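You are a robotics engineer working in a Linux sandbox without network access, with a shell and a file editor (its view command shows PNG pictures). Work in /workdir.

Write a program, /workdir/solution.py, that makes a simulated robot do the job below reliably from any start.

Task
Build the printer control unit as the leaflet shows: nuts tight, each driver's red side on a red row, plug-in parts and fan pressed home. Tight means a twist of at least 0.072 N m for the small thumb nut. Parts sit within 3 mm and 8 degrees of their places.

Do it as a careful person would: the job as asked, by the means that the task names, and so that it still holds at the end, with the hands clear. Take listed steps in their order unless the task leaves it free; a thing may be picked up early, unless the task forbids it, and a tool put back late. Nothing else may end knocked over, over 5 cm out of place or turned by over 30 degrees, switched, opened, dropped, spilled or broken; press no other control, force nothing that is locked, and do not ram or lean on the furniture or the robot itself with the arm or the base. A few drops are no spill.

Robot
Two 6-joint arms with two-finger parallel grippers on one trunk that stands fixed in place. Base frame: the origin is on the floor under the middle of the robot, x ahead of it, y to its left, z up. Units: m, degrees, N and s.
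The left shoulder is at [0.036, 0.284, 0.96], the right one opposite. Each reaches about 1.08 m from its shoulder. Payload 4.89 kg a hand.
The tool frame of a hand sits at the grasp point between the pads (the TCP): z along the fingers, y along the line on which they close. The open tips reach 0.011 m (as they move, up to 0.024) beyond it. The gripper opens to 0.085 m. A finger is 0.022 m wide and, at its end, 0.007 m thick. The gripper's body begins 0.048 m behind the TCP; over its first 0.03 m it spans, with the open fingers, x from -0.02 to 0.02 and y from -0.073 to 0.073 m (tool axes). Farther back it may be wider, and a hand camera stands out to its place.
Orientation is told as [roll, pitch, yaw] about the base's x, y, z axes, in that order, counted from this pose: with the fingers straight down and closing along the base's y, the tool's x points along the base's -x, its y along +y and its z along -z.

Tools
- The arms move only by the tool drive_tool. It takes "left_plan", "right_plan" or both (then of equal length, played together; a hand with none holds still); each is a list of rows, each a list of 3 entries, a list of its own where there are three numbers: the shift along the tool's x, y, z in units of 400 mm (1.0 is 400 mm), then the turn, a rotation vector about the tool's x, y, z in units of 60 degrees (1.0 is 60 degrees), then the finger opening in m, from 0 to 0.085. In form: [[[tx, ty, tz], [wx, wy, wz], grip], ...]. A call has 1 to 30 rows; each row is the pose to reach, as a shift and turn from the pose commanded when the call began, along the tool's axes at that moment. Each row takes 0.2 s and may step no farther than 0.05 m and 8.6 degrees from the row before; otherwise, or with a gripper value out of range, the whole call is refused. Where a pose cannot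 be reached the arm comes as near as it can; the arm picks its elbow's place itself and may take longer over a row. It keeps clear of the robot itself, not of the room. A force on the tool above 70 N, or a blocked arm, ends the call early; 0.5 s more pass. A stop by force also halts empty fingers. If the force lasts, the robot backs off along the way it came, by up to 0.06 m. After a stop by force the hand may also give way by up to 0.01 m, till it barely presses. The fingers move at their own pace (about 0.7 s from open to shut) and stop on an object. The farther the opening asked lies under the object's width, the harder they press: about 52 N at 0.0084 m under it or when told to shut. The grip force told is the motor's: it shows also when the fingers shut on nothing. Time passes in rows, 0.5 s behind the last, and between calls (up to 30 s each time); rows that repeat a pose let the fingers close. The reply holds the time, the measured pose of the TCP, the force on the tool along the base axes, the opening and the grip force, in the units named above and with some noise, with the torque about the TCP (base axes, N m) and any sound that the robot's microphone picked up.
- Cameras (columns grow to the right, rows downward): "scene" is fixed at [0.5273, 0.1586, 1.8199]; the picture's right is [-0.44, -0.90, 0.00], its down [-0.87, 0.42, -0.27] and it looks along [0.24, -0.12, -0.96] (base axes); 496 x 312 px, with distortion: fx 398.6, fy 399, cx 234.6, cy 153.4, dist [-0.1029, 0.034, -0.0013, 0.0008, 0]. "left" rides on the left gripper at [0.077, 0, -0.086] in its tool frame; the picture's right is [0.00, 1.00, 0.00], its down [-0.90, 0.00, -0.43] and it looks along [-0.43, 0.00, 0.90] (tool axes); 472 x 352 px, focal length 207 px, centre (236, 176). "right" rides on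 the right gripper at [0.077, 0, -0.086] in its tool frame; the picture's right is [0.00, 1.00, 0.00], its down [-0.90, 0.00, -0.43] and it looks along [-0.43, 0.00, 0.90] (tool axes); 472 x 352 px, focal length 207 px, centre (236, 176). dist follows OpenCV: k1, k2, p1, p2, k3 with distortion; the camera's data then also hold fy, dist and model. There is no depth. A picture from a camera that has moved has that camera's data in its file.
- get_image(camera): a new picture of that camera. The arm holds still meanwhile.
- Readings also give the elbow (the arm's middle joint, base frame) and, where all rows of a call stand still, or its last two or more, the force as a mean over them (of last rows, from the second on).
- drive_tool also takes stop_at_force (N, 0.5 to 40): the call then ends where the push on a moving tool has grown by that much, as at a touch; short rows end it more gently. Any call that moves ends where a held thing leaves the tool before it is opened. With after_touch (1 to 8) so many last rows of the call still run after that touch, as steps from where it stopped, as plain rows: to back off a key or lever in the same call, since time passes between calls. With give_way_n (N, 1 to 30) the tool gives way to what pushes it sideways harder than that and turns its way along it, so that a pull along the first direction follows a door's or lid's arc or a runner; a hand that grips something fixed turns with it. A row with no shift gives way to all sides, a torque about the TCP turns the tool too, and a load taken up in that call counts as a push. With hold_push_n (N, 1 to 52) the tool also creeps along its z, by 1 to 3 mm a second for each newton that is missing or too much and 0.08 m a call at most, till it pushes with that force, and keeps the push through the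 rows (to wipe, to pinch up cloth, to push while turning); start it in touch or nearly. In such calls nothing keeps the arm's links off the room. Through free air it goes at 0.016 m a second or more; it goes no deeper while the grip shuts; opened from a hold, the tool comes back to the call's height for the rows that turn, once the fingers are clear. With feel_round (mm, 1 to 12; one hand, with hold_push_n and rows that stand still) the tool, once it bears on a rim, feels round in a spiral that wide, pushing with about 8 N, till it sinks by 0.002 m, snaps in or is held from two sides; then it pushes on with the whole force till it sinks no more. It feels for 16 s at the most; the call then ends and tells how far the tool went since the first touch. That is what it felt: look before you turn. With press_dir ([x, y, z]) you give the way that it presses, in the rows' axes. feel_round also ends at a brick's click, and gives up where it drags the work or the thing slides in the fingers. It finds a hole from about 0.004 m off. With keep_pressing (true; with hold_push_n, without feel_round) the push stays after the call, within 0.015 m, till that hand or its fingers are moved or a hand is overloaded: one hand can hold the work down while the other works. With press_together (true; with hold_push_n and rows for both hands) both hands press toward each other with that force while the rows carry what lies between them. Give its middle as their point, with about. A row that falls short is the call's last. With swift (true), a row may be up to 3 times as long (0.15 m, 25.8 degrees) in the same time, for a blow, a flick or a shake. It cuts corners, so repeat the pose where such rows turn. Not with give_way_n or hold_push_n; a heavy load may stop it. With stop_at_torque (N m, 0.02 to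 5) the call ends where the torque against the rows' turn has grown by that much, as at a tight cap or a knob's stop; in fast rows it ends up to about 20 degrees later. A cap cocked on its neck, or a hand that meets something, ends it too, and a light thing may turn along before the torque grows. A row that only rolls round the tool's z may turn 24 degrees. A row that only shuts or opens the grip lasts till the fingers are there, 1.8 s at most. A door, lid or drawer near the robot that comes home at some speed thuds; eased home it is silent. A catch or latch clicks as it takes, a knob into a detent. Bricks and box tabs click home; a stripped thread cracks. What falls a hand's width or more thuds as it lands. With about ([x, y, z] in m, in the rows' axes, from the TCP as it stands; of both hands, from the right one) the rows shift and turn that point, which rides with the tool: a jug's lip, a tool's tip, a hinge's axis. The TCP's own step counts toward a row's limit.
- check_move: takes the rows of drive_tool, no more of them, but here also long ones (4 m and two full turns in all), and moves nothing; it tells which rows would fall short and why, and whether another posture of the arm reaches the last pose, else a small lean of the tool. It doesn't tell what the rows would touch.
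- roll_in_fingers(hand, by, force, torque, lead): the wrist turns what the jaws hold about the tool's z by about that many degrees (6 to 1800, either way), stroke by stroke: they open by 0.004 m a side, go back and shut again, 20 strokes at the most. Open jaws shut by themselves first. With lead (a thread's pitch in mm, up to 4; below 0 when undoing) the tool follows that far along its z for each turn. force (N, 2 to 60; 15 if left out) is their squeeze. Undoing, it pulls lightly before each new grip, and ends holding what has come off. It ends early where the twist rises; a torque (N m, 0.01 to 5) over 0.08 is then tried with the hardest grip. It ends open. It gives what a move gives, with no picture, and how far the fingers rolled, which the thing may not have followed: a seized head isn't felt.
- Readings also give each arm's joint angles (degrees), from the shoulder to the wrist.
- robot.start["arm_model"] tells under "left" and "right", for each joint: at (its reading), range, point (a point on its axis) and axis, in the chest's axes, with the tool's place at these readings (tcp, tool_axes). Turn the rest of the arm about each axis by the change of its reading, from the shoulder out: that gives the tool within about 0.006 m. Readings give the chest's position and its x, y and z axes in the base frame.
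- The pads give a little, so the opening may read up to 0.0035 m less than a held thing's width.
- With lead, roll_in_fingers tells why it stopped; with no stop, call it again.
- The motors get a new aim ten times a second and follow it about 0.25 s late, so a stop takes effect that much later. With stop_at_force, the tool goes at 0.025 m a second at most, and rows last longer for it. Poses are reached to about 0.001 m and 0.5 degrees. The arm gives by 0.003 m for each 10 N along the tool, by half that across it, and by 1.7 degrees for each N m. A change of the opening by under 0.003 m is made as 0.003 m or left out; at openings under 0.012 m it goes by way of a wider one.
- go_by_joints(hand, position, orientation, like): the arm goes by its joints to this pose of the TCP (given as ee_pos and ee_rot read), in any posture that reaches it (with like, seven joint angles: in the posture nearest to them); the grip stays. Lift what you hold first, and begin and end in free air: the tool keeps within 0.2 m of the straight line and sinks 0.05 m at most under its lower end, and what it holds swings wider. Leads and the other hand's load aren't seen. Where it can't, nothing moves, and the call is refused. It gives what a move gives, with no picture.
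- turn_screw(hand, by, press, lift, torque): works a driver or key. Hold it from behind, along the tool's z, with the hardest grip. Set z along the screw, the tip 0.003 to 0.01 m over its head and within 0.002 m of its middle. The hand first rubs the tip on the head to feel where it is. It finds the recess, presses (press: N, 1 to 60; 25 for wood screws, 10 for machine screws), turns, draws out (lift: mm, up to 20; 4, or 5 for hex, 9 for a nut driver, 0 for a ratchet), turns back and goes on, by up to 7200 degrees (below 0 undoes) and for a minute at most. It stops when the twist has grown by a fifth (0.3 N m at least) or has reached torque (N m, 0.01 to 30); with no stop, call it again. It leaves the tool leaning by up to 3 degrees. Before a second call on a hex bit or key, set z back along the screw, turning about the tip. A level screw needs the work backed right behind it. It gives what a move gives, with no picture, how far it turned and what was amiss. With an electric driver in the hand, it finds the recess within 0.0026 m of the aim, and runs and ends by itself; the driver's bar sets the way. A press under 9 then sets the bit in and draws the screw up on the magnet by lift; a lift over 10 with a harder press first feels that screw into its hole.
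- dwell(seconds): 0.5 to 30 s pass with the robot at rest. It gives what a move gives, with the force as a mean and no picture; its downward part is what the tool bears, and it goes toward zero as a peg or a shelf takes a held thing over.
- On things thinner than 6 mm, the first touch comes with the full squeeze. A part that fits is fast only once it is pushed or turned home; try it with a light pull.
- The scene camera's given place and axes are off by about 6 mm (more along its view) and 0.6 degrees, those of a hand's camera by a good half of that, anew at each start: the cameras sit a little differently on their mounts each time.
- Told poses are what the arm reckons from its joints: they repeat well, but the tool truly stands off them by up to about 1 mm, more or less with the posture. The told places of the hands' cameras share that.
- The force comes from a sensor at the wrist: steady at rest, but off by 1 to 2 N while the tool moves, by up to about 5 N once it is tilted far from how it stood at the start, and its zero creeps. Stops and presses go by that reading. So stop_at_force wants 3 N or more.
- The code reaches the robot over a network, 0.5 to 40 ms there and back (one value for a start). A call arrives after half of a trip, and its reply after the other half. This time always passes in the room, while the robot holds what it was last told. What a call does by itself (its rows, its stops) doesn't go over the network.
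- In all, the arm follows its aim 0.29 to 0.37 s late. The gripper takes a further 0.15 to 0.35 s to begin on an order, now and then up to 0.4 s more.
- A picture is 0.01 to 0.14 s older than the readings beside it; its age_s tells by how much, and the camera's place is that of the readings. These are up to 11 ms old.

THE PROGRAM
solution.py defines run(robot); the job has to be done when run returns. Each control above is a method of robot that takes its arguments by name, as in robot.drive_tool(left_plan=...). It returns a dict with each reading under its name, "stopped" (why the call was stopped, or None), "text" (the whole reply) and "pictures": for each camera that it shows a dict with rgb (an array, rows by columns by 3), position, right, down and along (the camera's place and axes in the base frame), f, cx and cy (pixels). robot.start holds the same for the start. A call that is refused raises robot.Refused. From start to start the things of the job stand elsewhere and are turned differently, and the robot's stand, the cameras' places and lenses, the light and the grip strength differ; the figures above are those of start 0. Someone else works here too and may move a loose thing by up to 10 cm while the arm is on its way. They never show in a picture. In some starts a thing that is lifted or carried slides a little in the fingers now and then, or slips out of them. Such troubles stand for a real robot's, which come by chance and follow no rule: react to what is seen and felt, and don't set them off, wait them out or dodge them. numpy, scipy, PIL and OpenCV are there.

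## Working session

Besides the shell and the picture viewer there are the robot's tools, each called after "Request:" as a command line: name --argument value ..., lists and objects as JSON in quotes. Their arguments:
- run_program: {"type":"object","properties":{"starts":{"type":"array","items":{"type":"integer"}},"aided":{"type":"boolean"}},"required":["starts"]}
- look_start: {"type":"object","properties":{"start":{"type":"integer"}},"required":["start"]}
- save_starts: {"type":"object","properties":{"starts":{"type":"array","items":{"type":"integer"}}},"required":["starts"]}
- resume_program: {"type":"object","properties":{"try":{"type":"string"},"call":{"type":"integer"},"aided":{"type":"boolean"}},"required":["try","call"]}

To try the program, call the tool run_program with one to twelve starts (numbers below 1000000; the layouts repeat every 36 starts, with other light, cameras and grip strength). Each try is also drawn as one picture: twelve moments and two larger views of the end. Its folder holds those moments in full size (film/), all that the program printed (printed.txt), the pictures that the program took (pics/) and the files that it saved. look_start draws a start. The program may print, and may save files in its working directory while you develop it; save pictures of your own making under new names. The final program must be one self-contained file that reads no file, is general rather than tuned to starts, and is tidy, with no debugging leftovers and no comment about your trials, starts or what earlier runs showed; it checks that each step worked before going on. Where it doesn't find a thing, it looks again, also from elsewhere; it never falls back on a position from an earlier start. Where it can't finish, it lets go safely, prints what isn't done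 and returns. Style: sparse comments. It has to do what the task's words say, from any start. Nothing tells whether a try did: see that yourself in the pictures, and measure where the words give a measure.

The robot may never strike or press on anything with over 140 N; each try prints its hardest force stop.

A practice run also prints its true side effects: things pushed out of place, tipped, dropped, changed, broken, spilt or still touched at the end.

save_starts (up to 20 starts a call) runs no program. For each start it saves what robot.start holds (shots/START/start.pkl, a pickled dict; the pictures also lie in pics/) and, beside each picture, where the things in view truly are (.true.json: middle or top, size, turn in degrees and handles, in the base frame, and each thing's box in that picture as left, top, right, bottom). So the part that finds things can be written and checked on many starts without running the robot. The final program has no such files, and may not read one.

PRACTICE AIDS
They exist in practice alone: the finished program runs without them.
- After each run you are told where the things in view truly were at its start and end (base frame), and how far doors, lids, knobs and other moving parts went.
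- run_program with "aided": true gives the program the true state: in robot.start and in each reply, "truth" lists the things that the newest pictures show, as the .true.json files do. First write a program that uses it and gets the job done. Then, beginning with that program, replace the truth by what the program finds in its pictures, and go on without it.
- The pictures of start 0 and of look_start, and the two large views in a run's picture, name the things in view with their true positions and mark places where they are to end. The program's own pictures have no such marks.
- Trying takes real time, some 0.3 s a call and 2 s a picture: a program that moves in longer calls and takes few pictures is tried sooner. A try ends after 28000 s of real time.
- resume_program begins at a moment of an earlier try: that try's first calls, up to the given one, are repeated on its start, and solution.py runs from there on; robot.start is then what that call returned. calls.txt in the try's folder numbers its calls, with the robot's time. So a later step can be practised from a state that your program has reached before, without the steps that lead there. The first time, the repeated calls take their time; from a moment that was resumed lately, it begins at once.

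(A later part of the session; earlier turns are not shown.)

View /workdir/v/a.png

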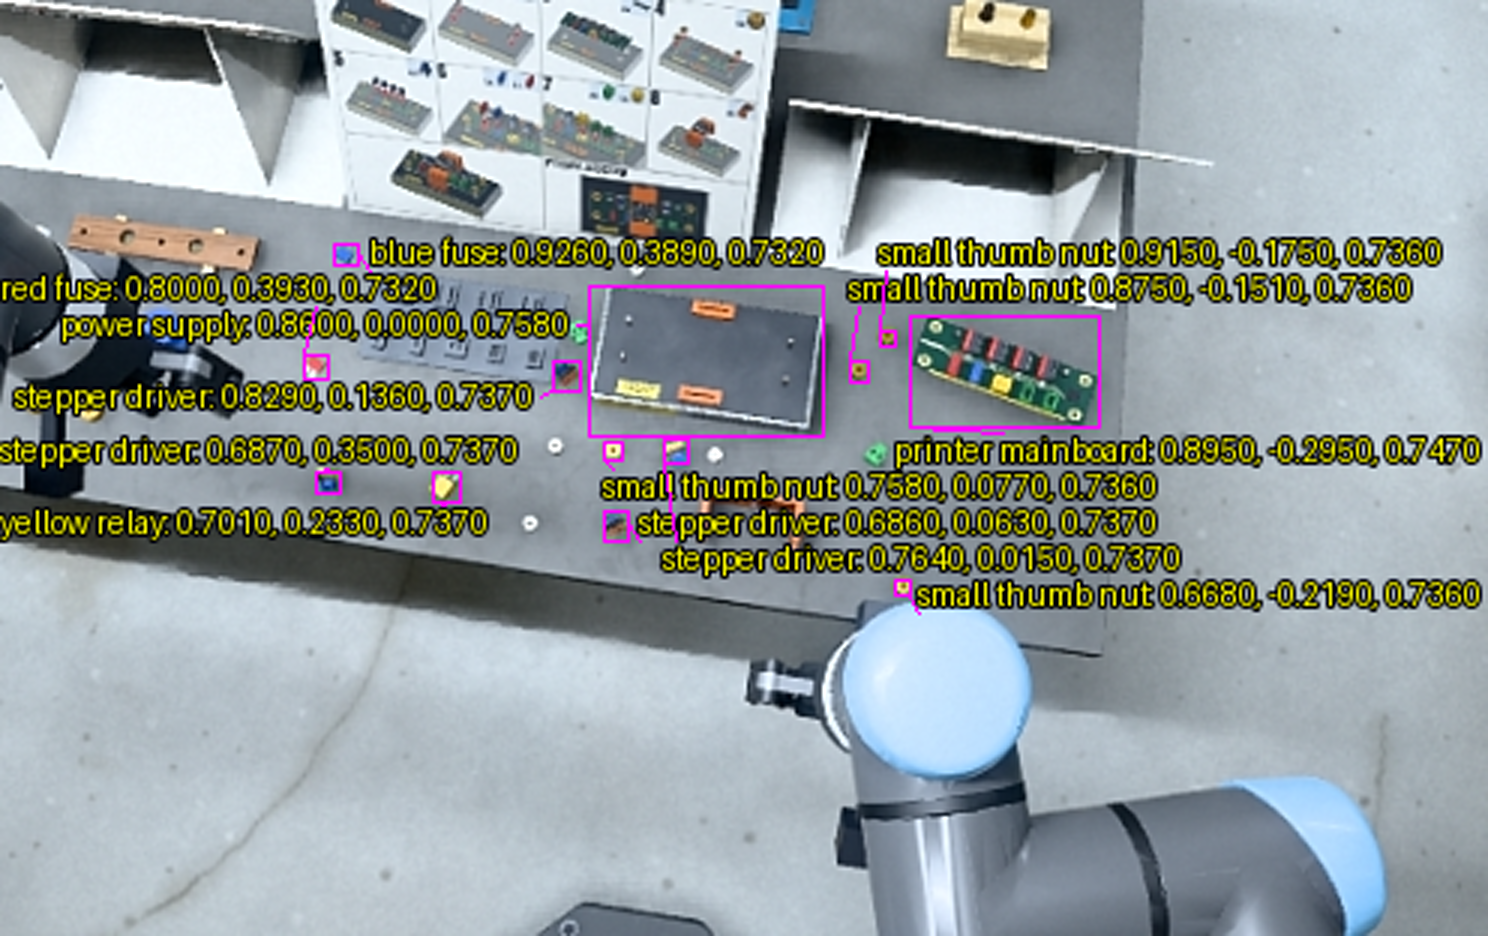

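```bash
cd /workdir; mkdir -p dev; cat > dev/base0.py <<'EOF'
import numpy as np, cv2, pickle, time
from scipy.spatial.transform import Rotation as Rot
R0 = np.diag([-1.0, 1.0, -1.0])
def rpy(r, p, y):
    return Rot.from_euler('xyz', [r, p, y], degrees=True).as_matrix() @ R0
def rotv(v): return Rot.from_rotvec(v).as_matrix()
def logr(R): return Rot.from_matrix(R).as_rotvec()
def Rz(d): return rotv([0,0,np.radians(d)])
def Ry(d): return rotv([0,np.radians(d),0])
def Rx(d): return rotv([np.radians(d),0,0])
class Bot:
    def __init__(s, robot):
        s.r = robot; s.last = robot.start; s.grip = {h: min(0.085,robot.start[h+'_grip_width']) for h in ('left','right')}; s.log=[]
    def pose(s, h):
        return np.array(s.last[h+'_ee_pos'], float), rpy(*s.last[h+'_ee_rot'])
    def rows(s, h, p, R, grip=None, step=0.045, astep=8.0, hold=0):
        p0, Ra = s.pose(h)
        g = s.grip[h] if grip is None else grip
        d = Ra.T @ (np.array(p) - p0); w = np.degrees(logr(Ra.T @ R))
        n = max(1, int(np.ceil(max(np.linalg.norm(d)/step, np.linalg.norm(w)/astep))))
        return [[list(d*min(1,i/n)/0.4), list(w*min(1,i/n)/60), g] for i in range(1, n+1+hold)]
    def move(s, h, p, R=None, grip=None, step=0.045, astep=8.0, hold=0, **kw):
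        if R is None: R = s.pose(h)[1]
        while True:
            rows = s.rows(h, p, R, grip, step, astep, hold)
            s.last = s.r.drive_tool(**{h+'_plan': rows[:30]}, **kw)
            if grip is not None: s.grip[h] = grip
            if s.last['stopped']: print('STOP', s.last['stopped'])
            if len(rows) <= 30 or s.last['stopped']: return s.last
    def look(s, h):
        rep = s.r.get_image(camera=h)
        s.log.append(rep)
        return rep
    def save(s, name='log.pkl'):
        pickle.dump(s.log, open(name,'wb'))
CAM = np.array([0.077,0,-0.086]); ALONG=np.array([-0.43,0,0.903])
def view_pose(target, R, dist):
    c = np.array(target) - R@ALONG*dist
    return c - R@CAM
EOF
cat > dev/e1.py <<'EOF'
def run(robot):
    b = Bot(robot)
    h='left'
    t=time.time()
    r=b.move(h,[0.75,0.22,1.05],rpy(0,-25,0))
    print(r.keys(), r['text'], time.time()-t, r['pictures'].keys())
    r=b.look(h); print(r.keys(), r['text'], time.time()-t)
    for y in (0.33,0.22,0.11):
        for x,z in ((0.92,0.98),(0.88,0.90)):
            b.move(h,[x,y,z],rpy(0,-35,0)); b.look(h)
    b.move(h,[0.75,0.22,1.0],rpy(0,0,0))
    b.save()
EOF
cat dev/base0.py dev/e1.py > solution.py
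python3 - <<'EOF'
import pickle,numpy as np
s=pickle.load(open('shots/0/start.pkl','rb'))
p=s['pictures']['scene']
def ray(u,v): 
    return p['along']+p['right']*(u/3-p['cx'])/p['f']+p['down']*(v/3-p['cy'])/p['f']
for u,v in [(258,447),(653,268),(80,190),(570,0)]:
    for z in (0.73,0.9,0.95,1.0):
        d=ray(u,v); print((u,v),p['position']+d*(z-p['position'][2])/d[2])
EOF
```

```text
(258, 447) [0.99929509 0.40028187 0.73      ]
(258, 447) [0.92567443 0.36258491 0.9       ]
(258, 447) [0.90402129 0.35149757 0.95      ]
(258, 447) [0.88236815 0.34041023 1.        ]
(653, 268) [ 1.00294392 -0.01602743  0.73      ]
(653, 268) [0.92875412 0.01121054 0.9       ]
(653, 268) [0.90693359 0.01922171 0.95      ]
(653, 268) [0.88511306 0.02723287 1.        ]
(80, 190) [1.3332895  0.46866163 0.73      ]
(80, 190) [1.20757318 0.42029896 0.9       ]
(80, 190) [1.17059779 0.40607464 0.95      ]
(80, 190) [1.13362241 0.39185032 1.        ]
(570, 0) [ 1.32139809 -0.06856516  0.73      ]
(570, 0) [ 1.19753657 -0.03313248  0.9       ]
(570, 0) [ 1.16110671 -0.02271111  0.95      ]
(570, 0) [ 1.12467685 -0.01228973  1.        ]
```

```bash
cd /workdir; cat > dev/e1.py <<'EOF'
def run(robot):
    b = Bot(robot)
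    h='left'
    t=time.time()
    R=rpy(0,-33,0)
    r=b.move(h,view_pose([1.07,0.2,0.85],R,0.33),R)
    print(r.keys(), r['text'], time.time()-t, r['pictures'].keys())
    r=b.look(h); print(r.keys(), r['text'], time.time()-t)
    for x,z in ((1.10,0.89),(1.06,0.83),(1.02,0.765)):
      for y in (0.34,0.24,0.14,0.04):
            b.move(h,view_pose([x,y,z],R,0.17),R); b.look(h)
    b.move(h,[0.75,0.22,1.0],rpy(0,0,0))
    b.save()
EOF
cat dev/base0.py dev/e1.py > solution.py
```

```text
(no output)
```

Request:
run_program --starts '[0]' --aided true

```text
start 0: the program ran to its end; ended at 25 s after 27 calls; force stops 0; side effects: none; picture: runs/004_start0/film.png
truly, at the start (base frame, m): power supply middle [0.857, 0.002, 0.758], turned -92.0 degrees; printer mainboard middle [0.909, -0.286, 0.747], turned -98.0 degrees; nylon standoff middle [0.657, 0.149, 0.736], turned 104.0 degrees; nylon standoff middle [0.763, -0.062, 0.736], turned 57.0 degrees; nylon standoff middle [0.704, 0.369, 0.736], turned -164.0 degrees; small thumb nut middle [0.829, -0.179, 0.736], turned -139.0 degrees; small thumb nut middle [0.692, -0.389, 0.736], turned -155.0 degrees; small thumb nut middle [0.681, -0.074, 0.736], turned 68.0 degrees; small thumb nut middle [0.738, -0.351, 0.736], turned 165.0 degrees; stepper driver middle [0.769, 0.164, 0.737], turned 17.0 degrees; stepper driver middle [0.946, 0.193, 0.737], turned 2.0 degrees; stepper driver middle [0.89, -0.147, 0.737], turned 105.0 degrees; stepper driver middle [0.774, 0.337, 0.737], turned -6.0 degrees; red fuse middle [0.859, 0.165, 0.737], turned 103.0 degrees; blue fuse middle [0.781, 0.23, 0.732], turned 89.0 degrees; yellow relay middle [0.77, 0.275, 0.737], turned -99.0 degrees
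truly, at the end (base frame, m): power supply middle [0.857, 0.002, 0.758], turned -92.0 degrees; printer mainboard middle [0.909, -0.286, 0.747], turned -98.0 degrees; nylon standoff middle [0.945, 0.027, 0.736], turned 78.0 degrees; nylon standoff middle [0.763, -0.062, 0.736], turned 57.0 degrees; small thumb nut middle [0.829, -0.179, 0.736], turned -139.0 degrees; small thumb nut middle [0.692, -0.389, 0.736], turned -155.0 degrees; small thumb nut middle [0.681, -0.074, 0.736], turned 68.0 degrees; small thumb nut middle [0.738, -0.351, 0.736], turned 165.0 degrees; stepper driver middle [0.769, 0.164, 0.737], turned 17.0 degrees; stepper driver middle [0.946, 0.193, 0.737], turned 2.0 degrees; stepper driver middle [0.89, -0.147, 0.737], turned 105.0 degrees; red fuse middle [0.859, 0.165, 0.737], turned 103.0 degrees; green terminal plug middle [0.778, -0.152, 0.736], turned -87.0 degrees; orange fan bridge middle [0.686, 0.005, 0.752], turned 107.0 degrees; grey parts caddy middle [0.865, 0.25, 0.737], turned -90.0 degrees; control unit leaflet middle [1.069, 0.185, 0.863], turned -90.0 degrees
dict_keys(['stopped', 'text', 'time_s', 'left_ee_pos', 'left_ee_rot', 'left_ft_force', 'left_wrist_torque', 'left_grip_width', 'left_grasp_force', 'left_joint angles', 'left_elbow', 'right_ee_pos', 'right_ee_rot', 'right_ft_force', 'right_wrist_torque', 'right_grip_width', 'right_grasp_force', 'right_joint angles', 'right_elbow', "left joints allow a turn about the tool's z of", 'chest position', 'chest axes', 'truth', 'pictures']) time_s: 2.1
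left_ee_pos: [0.9002, 0.2005, 0.9928]
left_ee_rot: [0.0, -32.9, 0.1]
left_ft_force: [-0.4, 0.5, -0.7]
left_wrist_torque: [-0.05, -0.1, 0.0]
left_grip_width: 0.0853
left_grasp_force: 0.0
left_joint angles: [6.8, 41.0, 0.0, 69.8, 143.5, 93.7, 5.8]
left_elbow: [0.336, 0.38, 1.2812]
right_ee_pos: [0.6353, -0.3264, 0.9919]
right_ee_rot: [0.0, 0.0, 0.0]
right_ft_force: [0.0, 0.3, 0.0]
right_wrist_torque: [-0.03, 0.0, 0.01]
right_grip_width: 0.0853
right_grasp_force: 0.1
right_joint angles: [-4.0, 13.7, 0.0, 97.0, 110.8, 90.0, -4.0]
right_elbow: [0.1609, -0.4199, 1.373]
left joints allow a turn about the tool's z of: [180.0, -170.0]
chest position: [-0.0001, 0.0001, 0.9601]
chest axes: [[1.0, -0.0001, 0.0], [0.0001, 1.0, 0.0], [0.0, 0.0, 1.0]] 1.1416504383087158 dict_keys([])
dict_keys(['stopped', 'text', 'taken', 'truth', 'pictures']) taken 2.0136985778808594
```

```bash
cd /workdir; ls -R runs/004_start0 | head -80; cat runs/004_start0/calls.txt | head; python3 -c "
import cv2,glob,numpy as np
fs=sorted(glob.glob('runs/004_start0/pics/*left.png'))
print(fs)
im=cv2.imread(fs[1])[::-1,::-1]
cv2.imwrite('v/a.png',cv2.resize(im,None,fx=3,fy=3,interpolation=cv2.INTER_CUBIC))
ims=[cv2.imread(f)[::-1,::-1] for f in fs[2:]]
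cv2.imwrite('v/b.png',np.vstack([np.hstack(ims[i*4:i*4+4]) for i in range(3)]))
"
```

```text
runs/004_start0:
calls.txt
film
film.png
log.pkl
pics
printed.txt
solution.py

runs/004_start0/film:
00_0s.png
01_0s.png
02_6s.png
03_6s.png
04_11s.png
05_11s.png
06_17s.png
07_17s.png
08_25s.png
09_25s.png
10_25s.png
11_25s.png

runs/004_start0/pics:
000_left.json
000_left.png
000_right.json
000_right.png
000_scene.json
000_scene.png
002_left.json
002_left.png
004_left.json
004_left.png
006_left.json
006_left.png
009_left.json
009_left.png
011_left.json
011_left.png
013_left.json
013_left.png
016_left.json
016_left.png
018_left.json
018_left.png
020_left.json
020_left.png
023_left.json
023_left.png
025_left.json
025_left.png
027_left.json
027_left.png
029_left.json
029_left.png
1 2.1 s drive_tool
2 2.1 s get_image
3 3.7 s drive_tool
4 3.7 s get_image
5 5.0 s drive_tool
6 5.0 s get_image
7 6.0 s drive_tool
8 6.0 s get_image
9 6.9 s drive_tool
10 6.9 s get_image
['runs/004_start0/pics/000_left.png', 'runs/004_start0/pics/002_left.png', 'runs/004_start0/pics/004_left.png', 'runs/004_start0/pics/006_left.png', 'runs/004_start0/pics/009_left.png', 'runs/004_start0/pics/011_left.png', 'runs/004_start0/pics/013_left.png', 'runs/004_start0/pics/016_left.png', 'runs/004_start0/pics/018_left.png', 'runs/004_start0/pics/020_left.png', 'runs/004_start0/pics/023_left.png', 'runs/004_start0/pics/025_left.png', 'runs/004_start0/pics/027_left.png', 'runs/004_start0/pics/029_left.png']
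```

View /workdir/v/a.png

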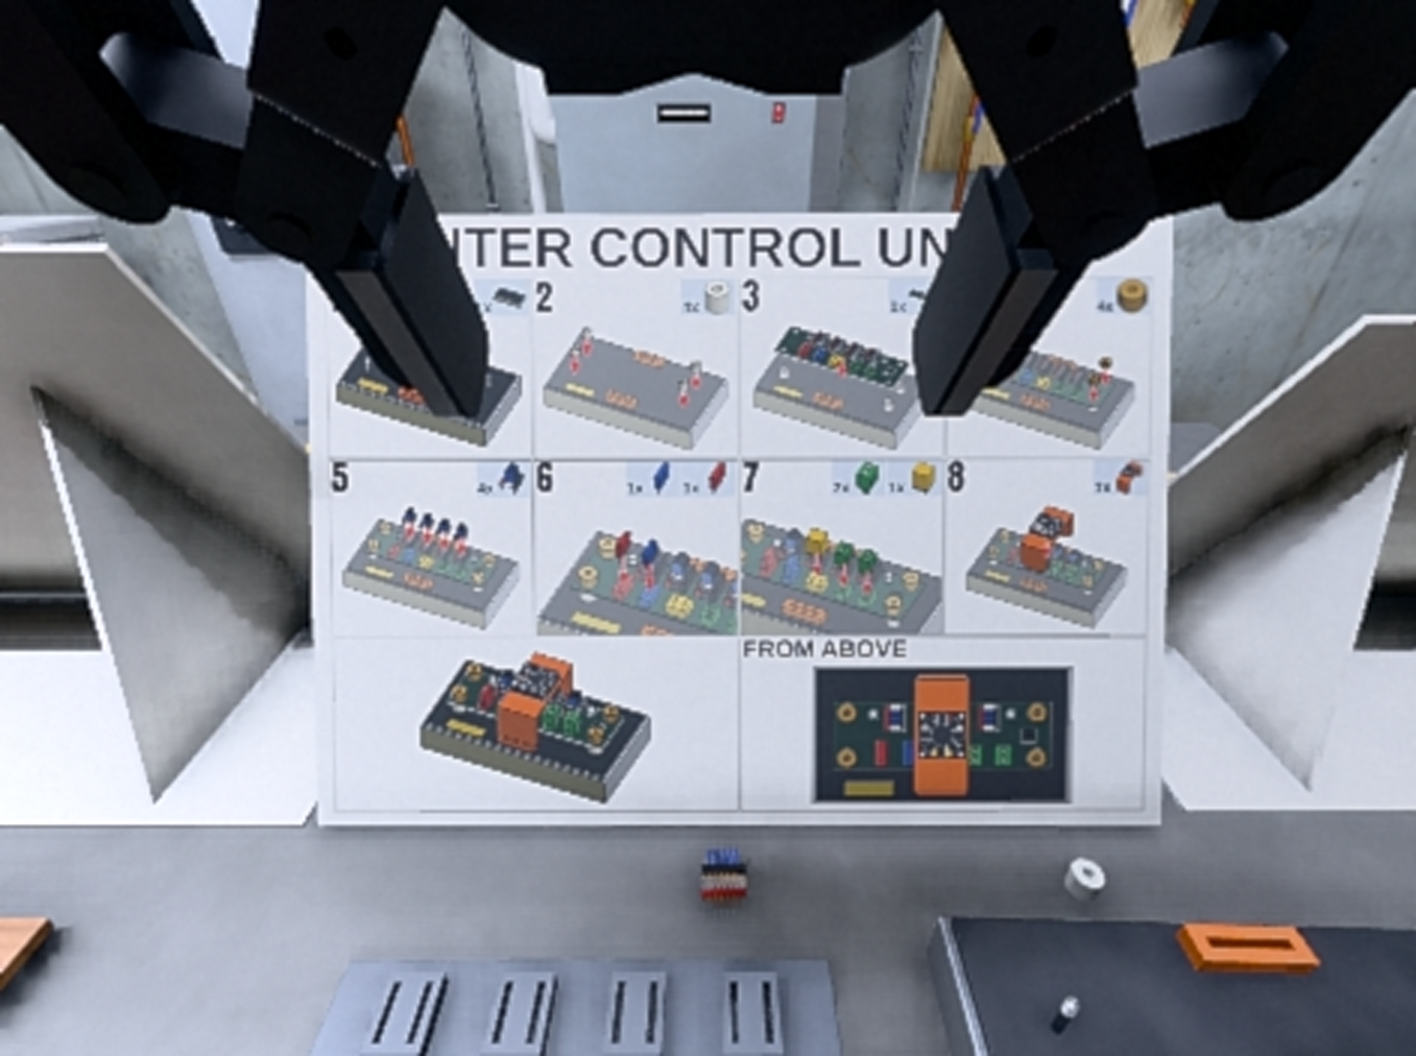

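View /workdir/v/b.png

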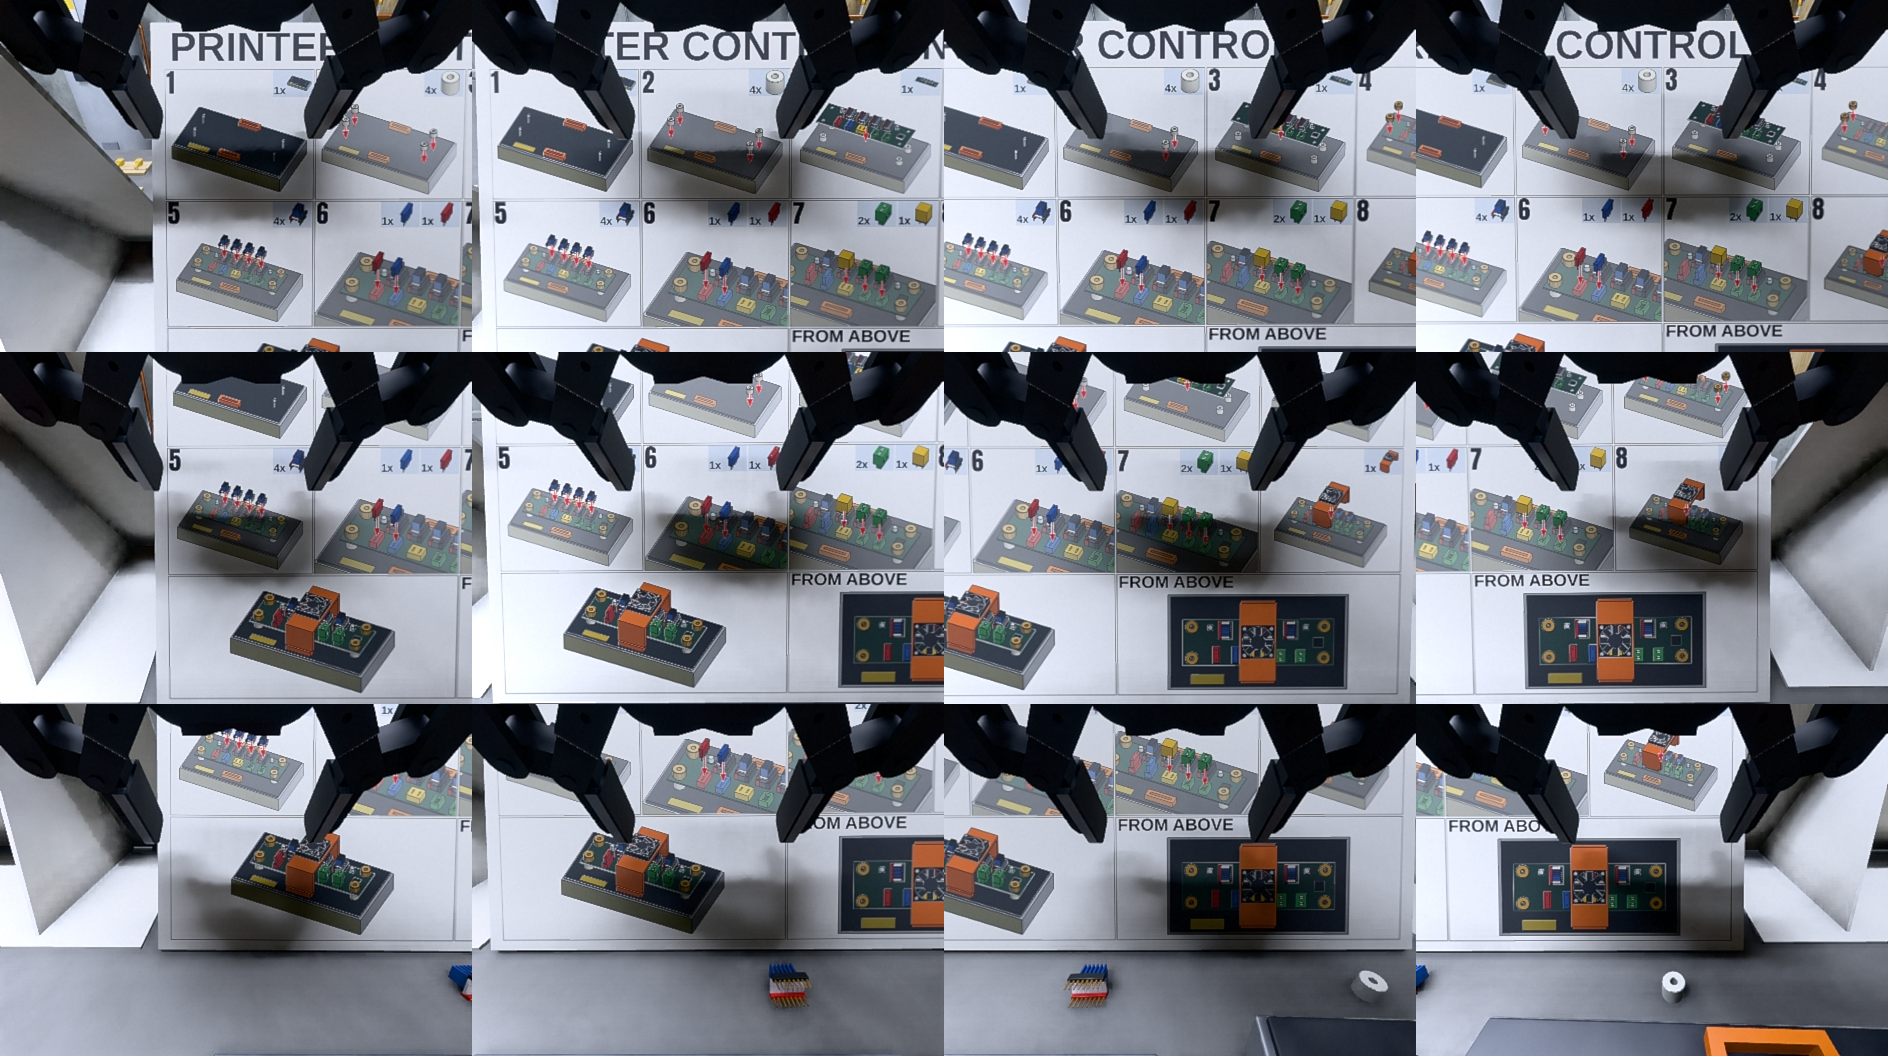

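```bash
cd /workdir; python3 -c "
import pickle
L=pickle.load(open('runs/004_start0/log.pkl','rb'))
seen={}
for r in L:
    T=r['truth']
    print(type(T),len(T))
    for t in (T if isinstance(T,list) else T['things']): seen[(t['name'],tuple(t['centre']))]=t
for t in seen.values(): print(t)
print(L[0]['pictures']['left'].keys())
"; python3 -c "
import cv2
im=cv2.imread('/workdir/runs/004_start0/film.png'); print(im.shape)"
```

```text
<class 'list'> 16
<class 'list'> 16
<class 'list'> 16
<class 'list'> 16
<class 'list'> 16
<class 'list'> 16
<class 'list'> 16
<class 'list'> 16
<class 'list'> 16
<class 'list'> 16
<class 'list'> 16
<class 'list'> 16
<class 'list'> 16
{'name': 'power supply', 'centre': [0.857, 0.002, 0.758], 'size': [0.215, 0.115, 0.056], 'yaw': -92.0, 'tilt': 0, 'foot_top_z': [0.73, 0.786]}
{'name': 'printer mainboard', 'centre': [0.909, -0.286, 0.747], 'size': [0.18, 0.056, 0.01], 'yaw': -98.0, 'tilt': 0, 'foot_top_z': [0.742, 0.752]}
{'name': 'nylon standoff', 'centre': [0.945, 0.027, 0.736], 'size': [0.013, 0.013, 0.012], 'yaw': 78.0, 'tilt': 0, 'foot_top_z': [0.73, 0.742]}
{'name': 'nylon standoff', 'centre': [0.763, -0.062, 0.736], 'size': [0.013, 0.013, 0.012], 'yaw': 57.0, 'tilt': 0, 'foot_top_z': [0.73, 0.742]}
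{'name': 'nylon standoff', 'centre': [0.704, 0.369, 0.736], 'size': [0.013, 0.013, 0.012], 'yaw': -164.0, 'tilt': 0, 'foot_top_z': [0.73, 0.742]}
{'name': 'small thumb nut', 'centre': [0.829, -0.179, 0.736], 'size': [0.016, 0.016, 0.012], 'yaw': -139.0, 'tilt': 0, 'foot_top_z': [0.73, 0.742]}
{'name': 'small thumb nut', 'centre': [0.692, -0.389, 0.736], 'size': [0.016, 0.016, 0.012], 'yaw': -155.0, 'tilt': 0, 'foot_top_z': [0.73, 0.742]}
{'name': 'small thumb nut', 'centre': [0.681, -0.074, 0.736], 'size': [0.016, 0.016, 0.012], 'yaw': 68.0, 'tilt': 0, 'foot_top_z': [0.73, 0.742]}
{'name': 'small thumb nut', 'centre': [0.738, -0.351, 0.736], 'size': [0.016, 0.016, 0.012], 'yaw': 165.0, 'tilt': 0, 'foot_top_z': [0.73, 0.742]}
{'name': 'stepper driver', 'centre': [0.769, 0.164, 0.737], 'size': [0.015, 0.02, 0.022], 'yaw': 17.0, 'tilt': 104, 'foot_top_z': [0.727, 0.747]}
{'name': 'stepper driver', 'centre': [0.946, 0.193, 0.737], 'size': [0.015, 0.02, 0.022], 'yaw': 2.0, 'tilt': 104, 'foot_top_z': [0.727, 0.747]}
{'name': 'stepper driver', 'centre': [0.89, -0.147, 0.737], 'size': [0.015, 0.02, 0.022], 'yaw': 105.0, 'tilt': 104, 'foot_top_z': [0.727, 0.747]}
{'name': 'stepper driver', 'centre': [0.774, 0.337, 0.737], 'size': [0.015, 0.02, 0.022], 'yaw': -6.0, 'tilt': 104, 'foot_top_z': [0.727, 0.747]}
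{'name': 'red fuse', 'centre': [0.859, 0.165, 0.737], 'size': [0.005, 0.019, 0.019], 'yaw': 103.0, 'tilt': 87, 'foot_top_z': [0.734, 0.741]}
{'name': 'blue fuse', 'centre': [0.781, 0.23, 0.732], 'size': [0.005, 0.019, 0.019], 'yaw': 89.0, 'tilt': 87, 'foot_top_z': [0.729, 0.736]}
{'name': 'yellow relay', 'centre': [0.77, 0.275, 0.737], 'size': [0.016, 0.015, 0.027], 'yaw': -99.0, 'tilt': 90, 'foot_top_z': [0.73, 0.745]}
{'name': 'green terminal plug', 'centre': [0.778, -0.152, 0.736], 'size': [0.012, 0.016, 0.021], 'yaw': -87.0, 'tilt': 90, 'foot_top_z': [0.73, 0.742]}
dict_keys(['position', 'right', 'down', 'along', 'f', 'cx', 'cy', 'age_s', 'rgb'])
(1000, 1280, 3)
```

View /workdir/runs/004_start0/film.png

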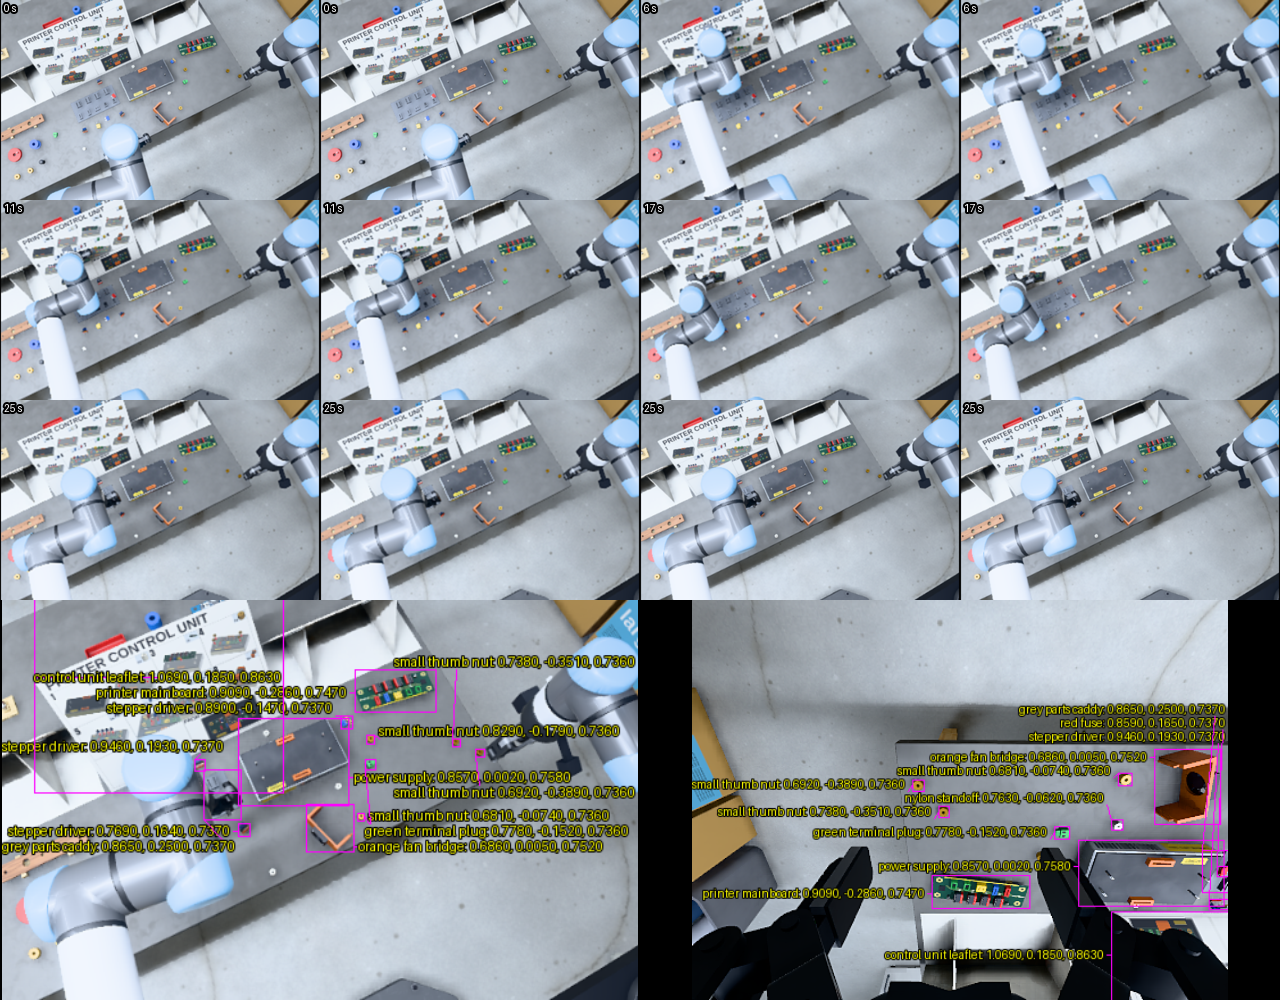

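```bash
cd /workdir; cat > dev/e2.py <<'EOF'
def run(robot):
    b = Bot(robot)
    def shots(h,name,t,views,zmin,up=0.88):
        for yaw,pitch,back in views:
            R=rpy(0,pitch,yaw)
            # camera horizontally 'back' from target
            p=np.array([0,0,zmin]); c=p+R@CAM
            d=Rz(yaw)@np.array([1.,0,0])
            p[:2]=np.array(t[:2])-d[:2]*back-c[:2]
            p0,R0_=b.pose(h)
            b.move(h,[p0[0],p0[1],max(up,p0[2])])
            b.move(h,[p[0],p[1],up],R)
            b.move(h,p,R,hold=1)
            r=b.look(h); r['name']=name; print(name,yaw,pitch,np.round(b.pose(h)[0]-p,4))
    V=[(0,0,0.0),(0,-30,0.045),(90,-30,0.045),(-90,-30,0.045),(160,-30,0.045)]
    h='right'
    shots(h,'board',[0.909,-0.286],[(-8,0,0.0),(-8,0,0.05),(-8,-25,0.08),(82,0,0.0),(82,0,0.07),(82,-25,0.12),(-98,-25,0.12),(-98,0,0.04),(160,-20,0.06)],0.785)
    shots(h,'plug',[0.778,-0.152],[(0,0,0.0),(0,-30,0.045),(-90,-30,0.045),(-160,-30,0.045),(45,-30,0.045)],0.765)
    shots(h,'nut',[0.738,-0.351],[(0,0,0.0),(0,-30,0.045)],0.76)
    shots(h,'fan',[0.686,0.005],[(0,0,0.0),(-73,-30,0.1),(107,-30,0.1),(17,-30,0.12),(-160,-30,0.12)],0.80)
    shots(h,'psu',[0.857,0.002],[(0,0,0.0),(0,0,0.06),(90,0,0.0),(-90,0,0.0),(0,-25,0.16)],0.82)
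    b.move(h,[0.65,-0.35,0.95],rpy(0,0,0))
    h='left'
    shots(h,'driver',[0.774,0.337],V,0.765)
    shots(h,'relay',[0.77,0.275],V,0.765)
    shots(h,'fuse',[0.781,0.23],V[:4],0.765)
    shots(h,'standoff',[0.704,0.369],V[:2],0.76)
    shots(h,'caddy',[0.865,0.25],[(0,0,0.0),(0,-25,0.1),(90,0,0.0)],0.785)
    b.move(h,[0.65,0.35,0.95],rpy(0,0,0))
    b.save()
EOF
cat dev/base0.py dev/e2.py > solution.py
```

```text
(no output)
```

Request:
run_program --starts '[0]' --aided true

```text
start 0: the program ran to its end; ended at 224 s after 182 calls; force stops 1, the hardest at 70 N; side effects: none; picture: runs/005_start0/film.png
truly, at the start (base frame, m): power supply middle [0.857, 0.002, 0.758], turned -92.0 degrees; printer mainboard middle [0.909, -0.286, 0.747], turned -98.0 degrees; nylon standoff middle [0.657, 0.149, 0.736], turned 104.0 degrees; nylon standoff middle [0.763, -0.062, 0.736], turned 57.0 degrees; nylon standoff middle [0.704, 0.369, 0.736], turned -164.0 degrees; small thumb nut middle [0.829, -0.179, 0.736], turned -139.0 degrees; small thumb nut middle [0.692, -0.389, 0.736], turned -155.0 degrees; small thumb nut middle [0.681, -0.074, 0.736], turned 68.0 degrees; small thumb nut middle [0.738, -0.351, 0.736], turned 165.0 degrees; stepper driver middle [0.769, 0.164, 0.737], turned 17.0 degrees; stepper driver middle [0.946, 0.193, 0.737], turned 2.0 degrees; stepper driver middle [0.89, -0.147, 0.737], turned 105.0 degrees; stepper driver middle [0.774, 0.337, 0.737], turned -6.0 degrees; red fuse middle [0.859, 0.165, 0.737], turned 103.0 degrees; blue fuse middle [0.781, 0.23, 0.732], turned 89.0 degrees; yellow relay middle [0.77, 0.275, 0.737], turned -99.0 degrees
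truly, at the end (base frame, m): power supply middle [0.857, 0.002, 0.758], turned -92.0 degrees; printer mainboard middle [0.909, -0.286, 0.747], turned -98.0 degrees; nylon standoff middle [0.763, -0.062, 0.736], turned 57.0 degrees; nylon standoff middle [0.704, 0.369, 0.736], turned -164.0 degrees; small thumb nut middle [0.829, -0.179, 0.736], turned -139.0 degrees; small thumb nut middle [0.692, -0.389, 0.736], turned -155.0 degrees; small thumb nut middle [0.681, -0.074, 0.736], turned 68.0 degrees; small thumb nut middle [0.738, -0.351, 0.736], turned 165.0 degrees; stepper driver middle [0.769, 0.164, 0.737], turned 17.0 degrees; stepper driver middle [0.946, 0.193, 0.737], turned 2.0 degrees; stepper driver middle [0.89, -0.147, 0.737], turned 105.0 degrees; stepper driver middle [0.774, 0.337, 0.737], turned -6.0 degrees; red fuse middle [0.859, 0.165, 0.737], turned 103.0 degrees; blue fuse middle [0.781, 0.23, 0.732], turned 89.0 degrees; yellow relay middle [0.77, 0.275, 0.737], turned -99.0 degrees; green terminal plug middle [0.778, -0.152, 0.736], turned -87.0 degrees
board -8 0 [-0.0124 -0.0003  0.0464]
board -8 0 [-0.0003  0.0005  0.001 ]
board -8 -25 [ 0.0002 -0.0004  0.    ]
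board 82 0 [-0.      0.0005 -0.0004]
board 82 0 [ 0.0009 -0.0005 -0.0002]
board 82 -25 [-0.0003  0.0006 -0.0003]
board -98 -25 [-0.0056 -0.0203  0.0932]
board -98 0 [-0.0017  0.026   0.0857]
board 160 -20 [0.0009 0.0002 0.0004]
plug 0 0 [0.0013 0.0007 0.0041]
STOP stopped in row 4 (right hand): the force on the tool passed its limit at 70 N (the readings are from after the stop); the commanded pose is now the measured one
plug 0 -30 [0.0004 0.0001 0.0111]
plug -90 -30 [ 0.0004  0.0005 -0.0004]
plug -160 -30 [ 0.0005 -0.0005 -0.0002]
plug 45 -30 [-0.1018 -0.0678  0.1138]
nut 0 0 [-0.0007 -0.0014 -0.0004]
nut 0 -30 [-0.0006  0.0005 -0.0007]
fan 0 0 [-0.0004  0.0019 -0.0003]
fan -73 -30 [0.0049 0.0003 0.0803]
fan 107 -30 [ 0.0105 -0.0183  0.0803]
fan 17 -30 [ 0.0176 -0.006   0.0803]
fan -160 -30 [ 0.0017 -0.0036  0.0696]
psu 0 0 [-0.2164  0.0003  0.0578]
psu 0 0 [-0.0007  0.0002 -0.0001]
psu 90 0 [ 0.0061 -0.0531  0.037 ]
psu -90 0 [-0.0002 -0.0001 -0.0003]
psu 0 -25 [ 0.0001  0.0005 -0.0004]
driver 0 0 [ 0.0006  0.0003 -0.0003]
driver 0 -30 [-0.0005  0.     -0.0008]
driver 90 -30 [-0.0001 -0.0001  0.0002]
driver -90 -30 [-0.0003  0.0675  0.1135]
driver 160 -30 [0.0002 0.0001 0.0003]
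relay 0 0 [-0.0004  0.0003  0.0006]
relay 0 -30 [ 0.0002  0.0001 -0.0017]
relay 90 -30 [-0.0002  0.0008  0.0001]
relay -90 -30 [0.0004 0.0703 0.1135]
relay 160 -30 [-0.0003  0.0003 -0.0005]
fuse 0 0 [-0.0006  0.0006 -0.0003]
fuse 0 -30 [0.0003 0.0001 0.0003]
fuse 90 -30 [-0.0002 -0.0009 -0.0004]
fuse -90 -30 [ 0.0006  0.0012 -0.0003]
standoff 0 0 [ 0.0001  0.0002 -0.0002]
standoff 0 -30 [ 0.0005  0.     -0.0002]
caddy 0 0 [0.0005 0.0009 0.0002]
caddy 0 -25 [-0.0005  0.0008  0.0004]
caddy 90 0 [0.0006 0.     0.0006]
```

```bash
cd /workdir; cat > tools/sheet.py <<'EOF'
import pickle,sys,cv2,numpy as np
def sheet(ims,cols,out,scale=1):
    h,w=ims[0].shape[:2]
    while len(ims)%cols: ims.append(np.zeros_like(ims[0]))
    S=np.vstack([np.hstack(ims[i:i+cols]) for i in range(0,len(ims),cols)])
    if scale!=1: S=cv2.resize(S,None,fx=scale,fy=scale,interpolation=cv2.INTER_CUBIC)
    cv2.imwrite(out,S)
EOF
python3 -c "
import sys; sys.path.insert(0,'tools')
from sheet import *
L=pickle.load(open('runs/005_start0/log.pkl','rb'))
def im(i):
    p=list(L[i]['pictures'].values())[0]
    a=np.ascontiguousarray(p['rgb'][::-1,::-1,::-1]); cv2.putText(a,str(i),(5,20),0,0.7,(0,255,255),2); return a
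print([(i,r['name']) for i,r in enumerate(L)])
sheet([im(i) for i in range(0,16)],4,'v/a.png')
sheet([im(i) for i in range(16,32)],4,'v/b.png')
sheet([im(i) for i in range(32,len(L))],4,'v/c.png')
"
```

```text
[(0, 'board'), (1, 'board'), (2, 'board'), (3, 'board'), (4, 'board'), (5, 'board'), (6, 'board'), (7, 'board'), (8, 'board'), (9, 'plug'), (10, 'plug'), (11, 'plug'), (12, 'plug'), (13, 'plug'), (14, 'nut'), (15, 'nut'), (16, 'fan'), (17, 'fan'), (18, 'fan'), (19, 'fan'), (20, 'fan'), (21, 'psu'), (22, 'psu'), (23, 'psu'), (24, 'psu'), (25, 'psu'), (26, 'driver'), (27, 'driver'), (28, 'driver'), (29, 'driver'), (30, 'driver'), (31, 'relay'), (32, 'relay'), (33, 'relay'), (34, 'relay'), (35, 'relay'), (36, 'fuse'), (37, 'fuse'), (38, 'fuse'), (39, 'fuse'), (40, 'standoff'), (41, 'standoff'), (42, 'caddy'), (43, 'caddy'), (44, 'caddy')]
```

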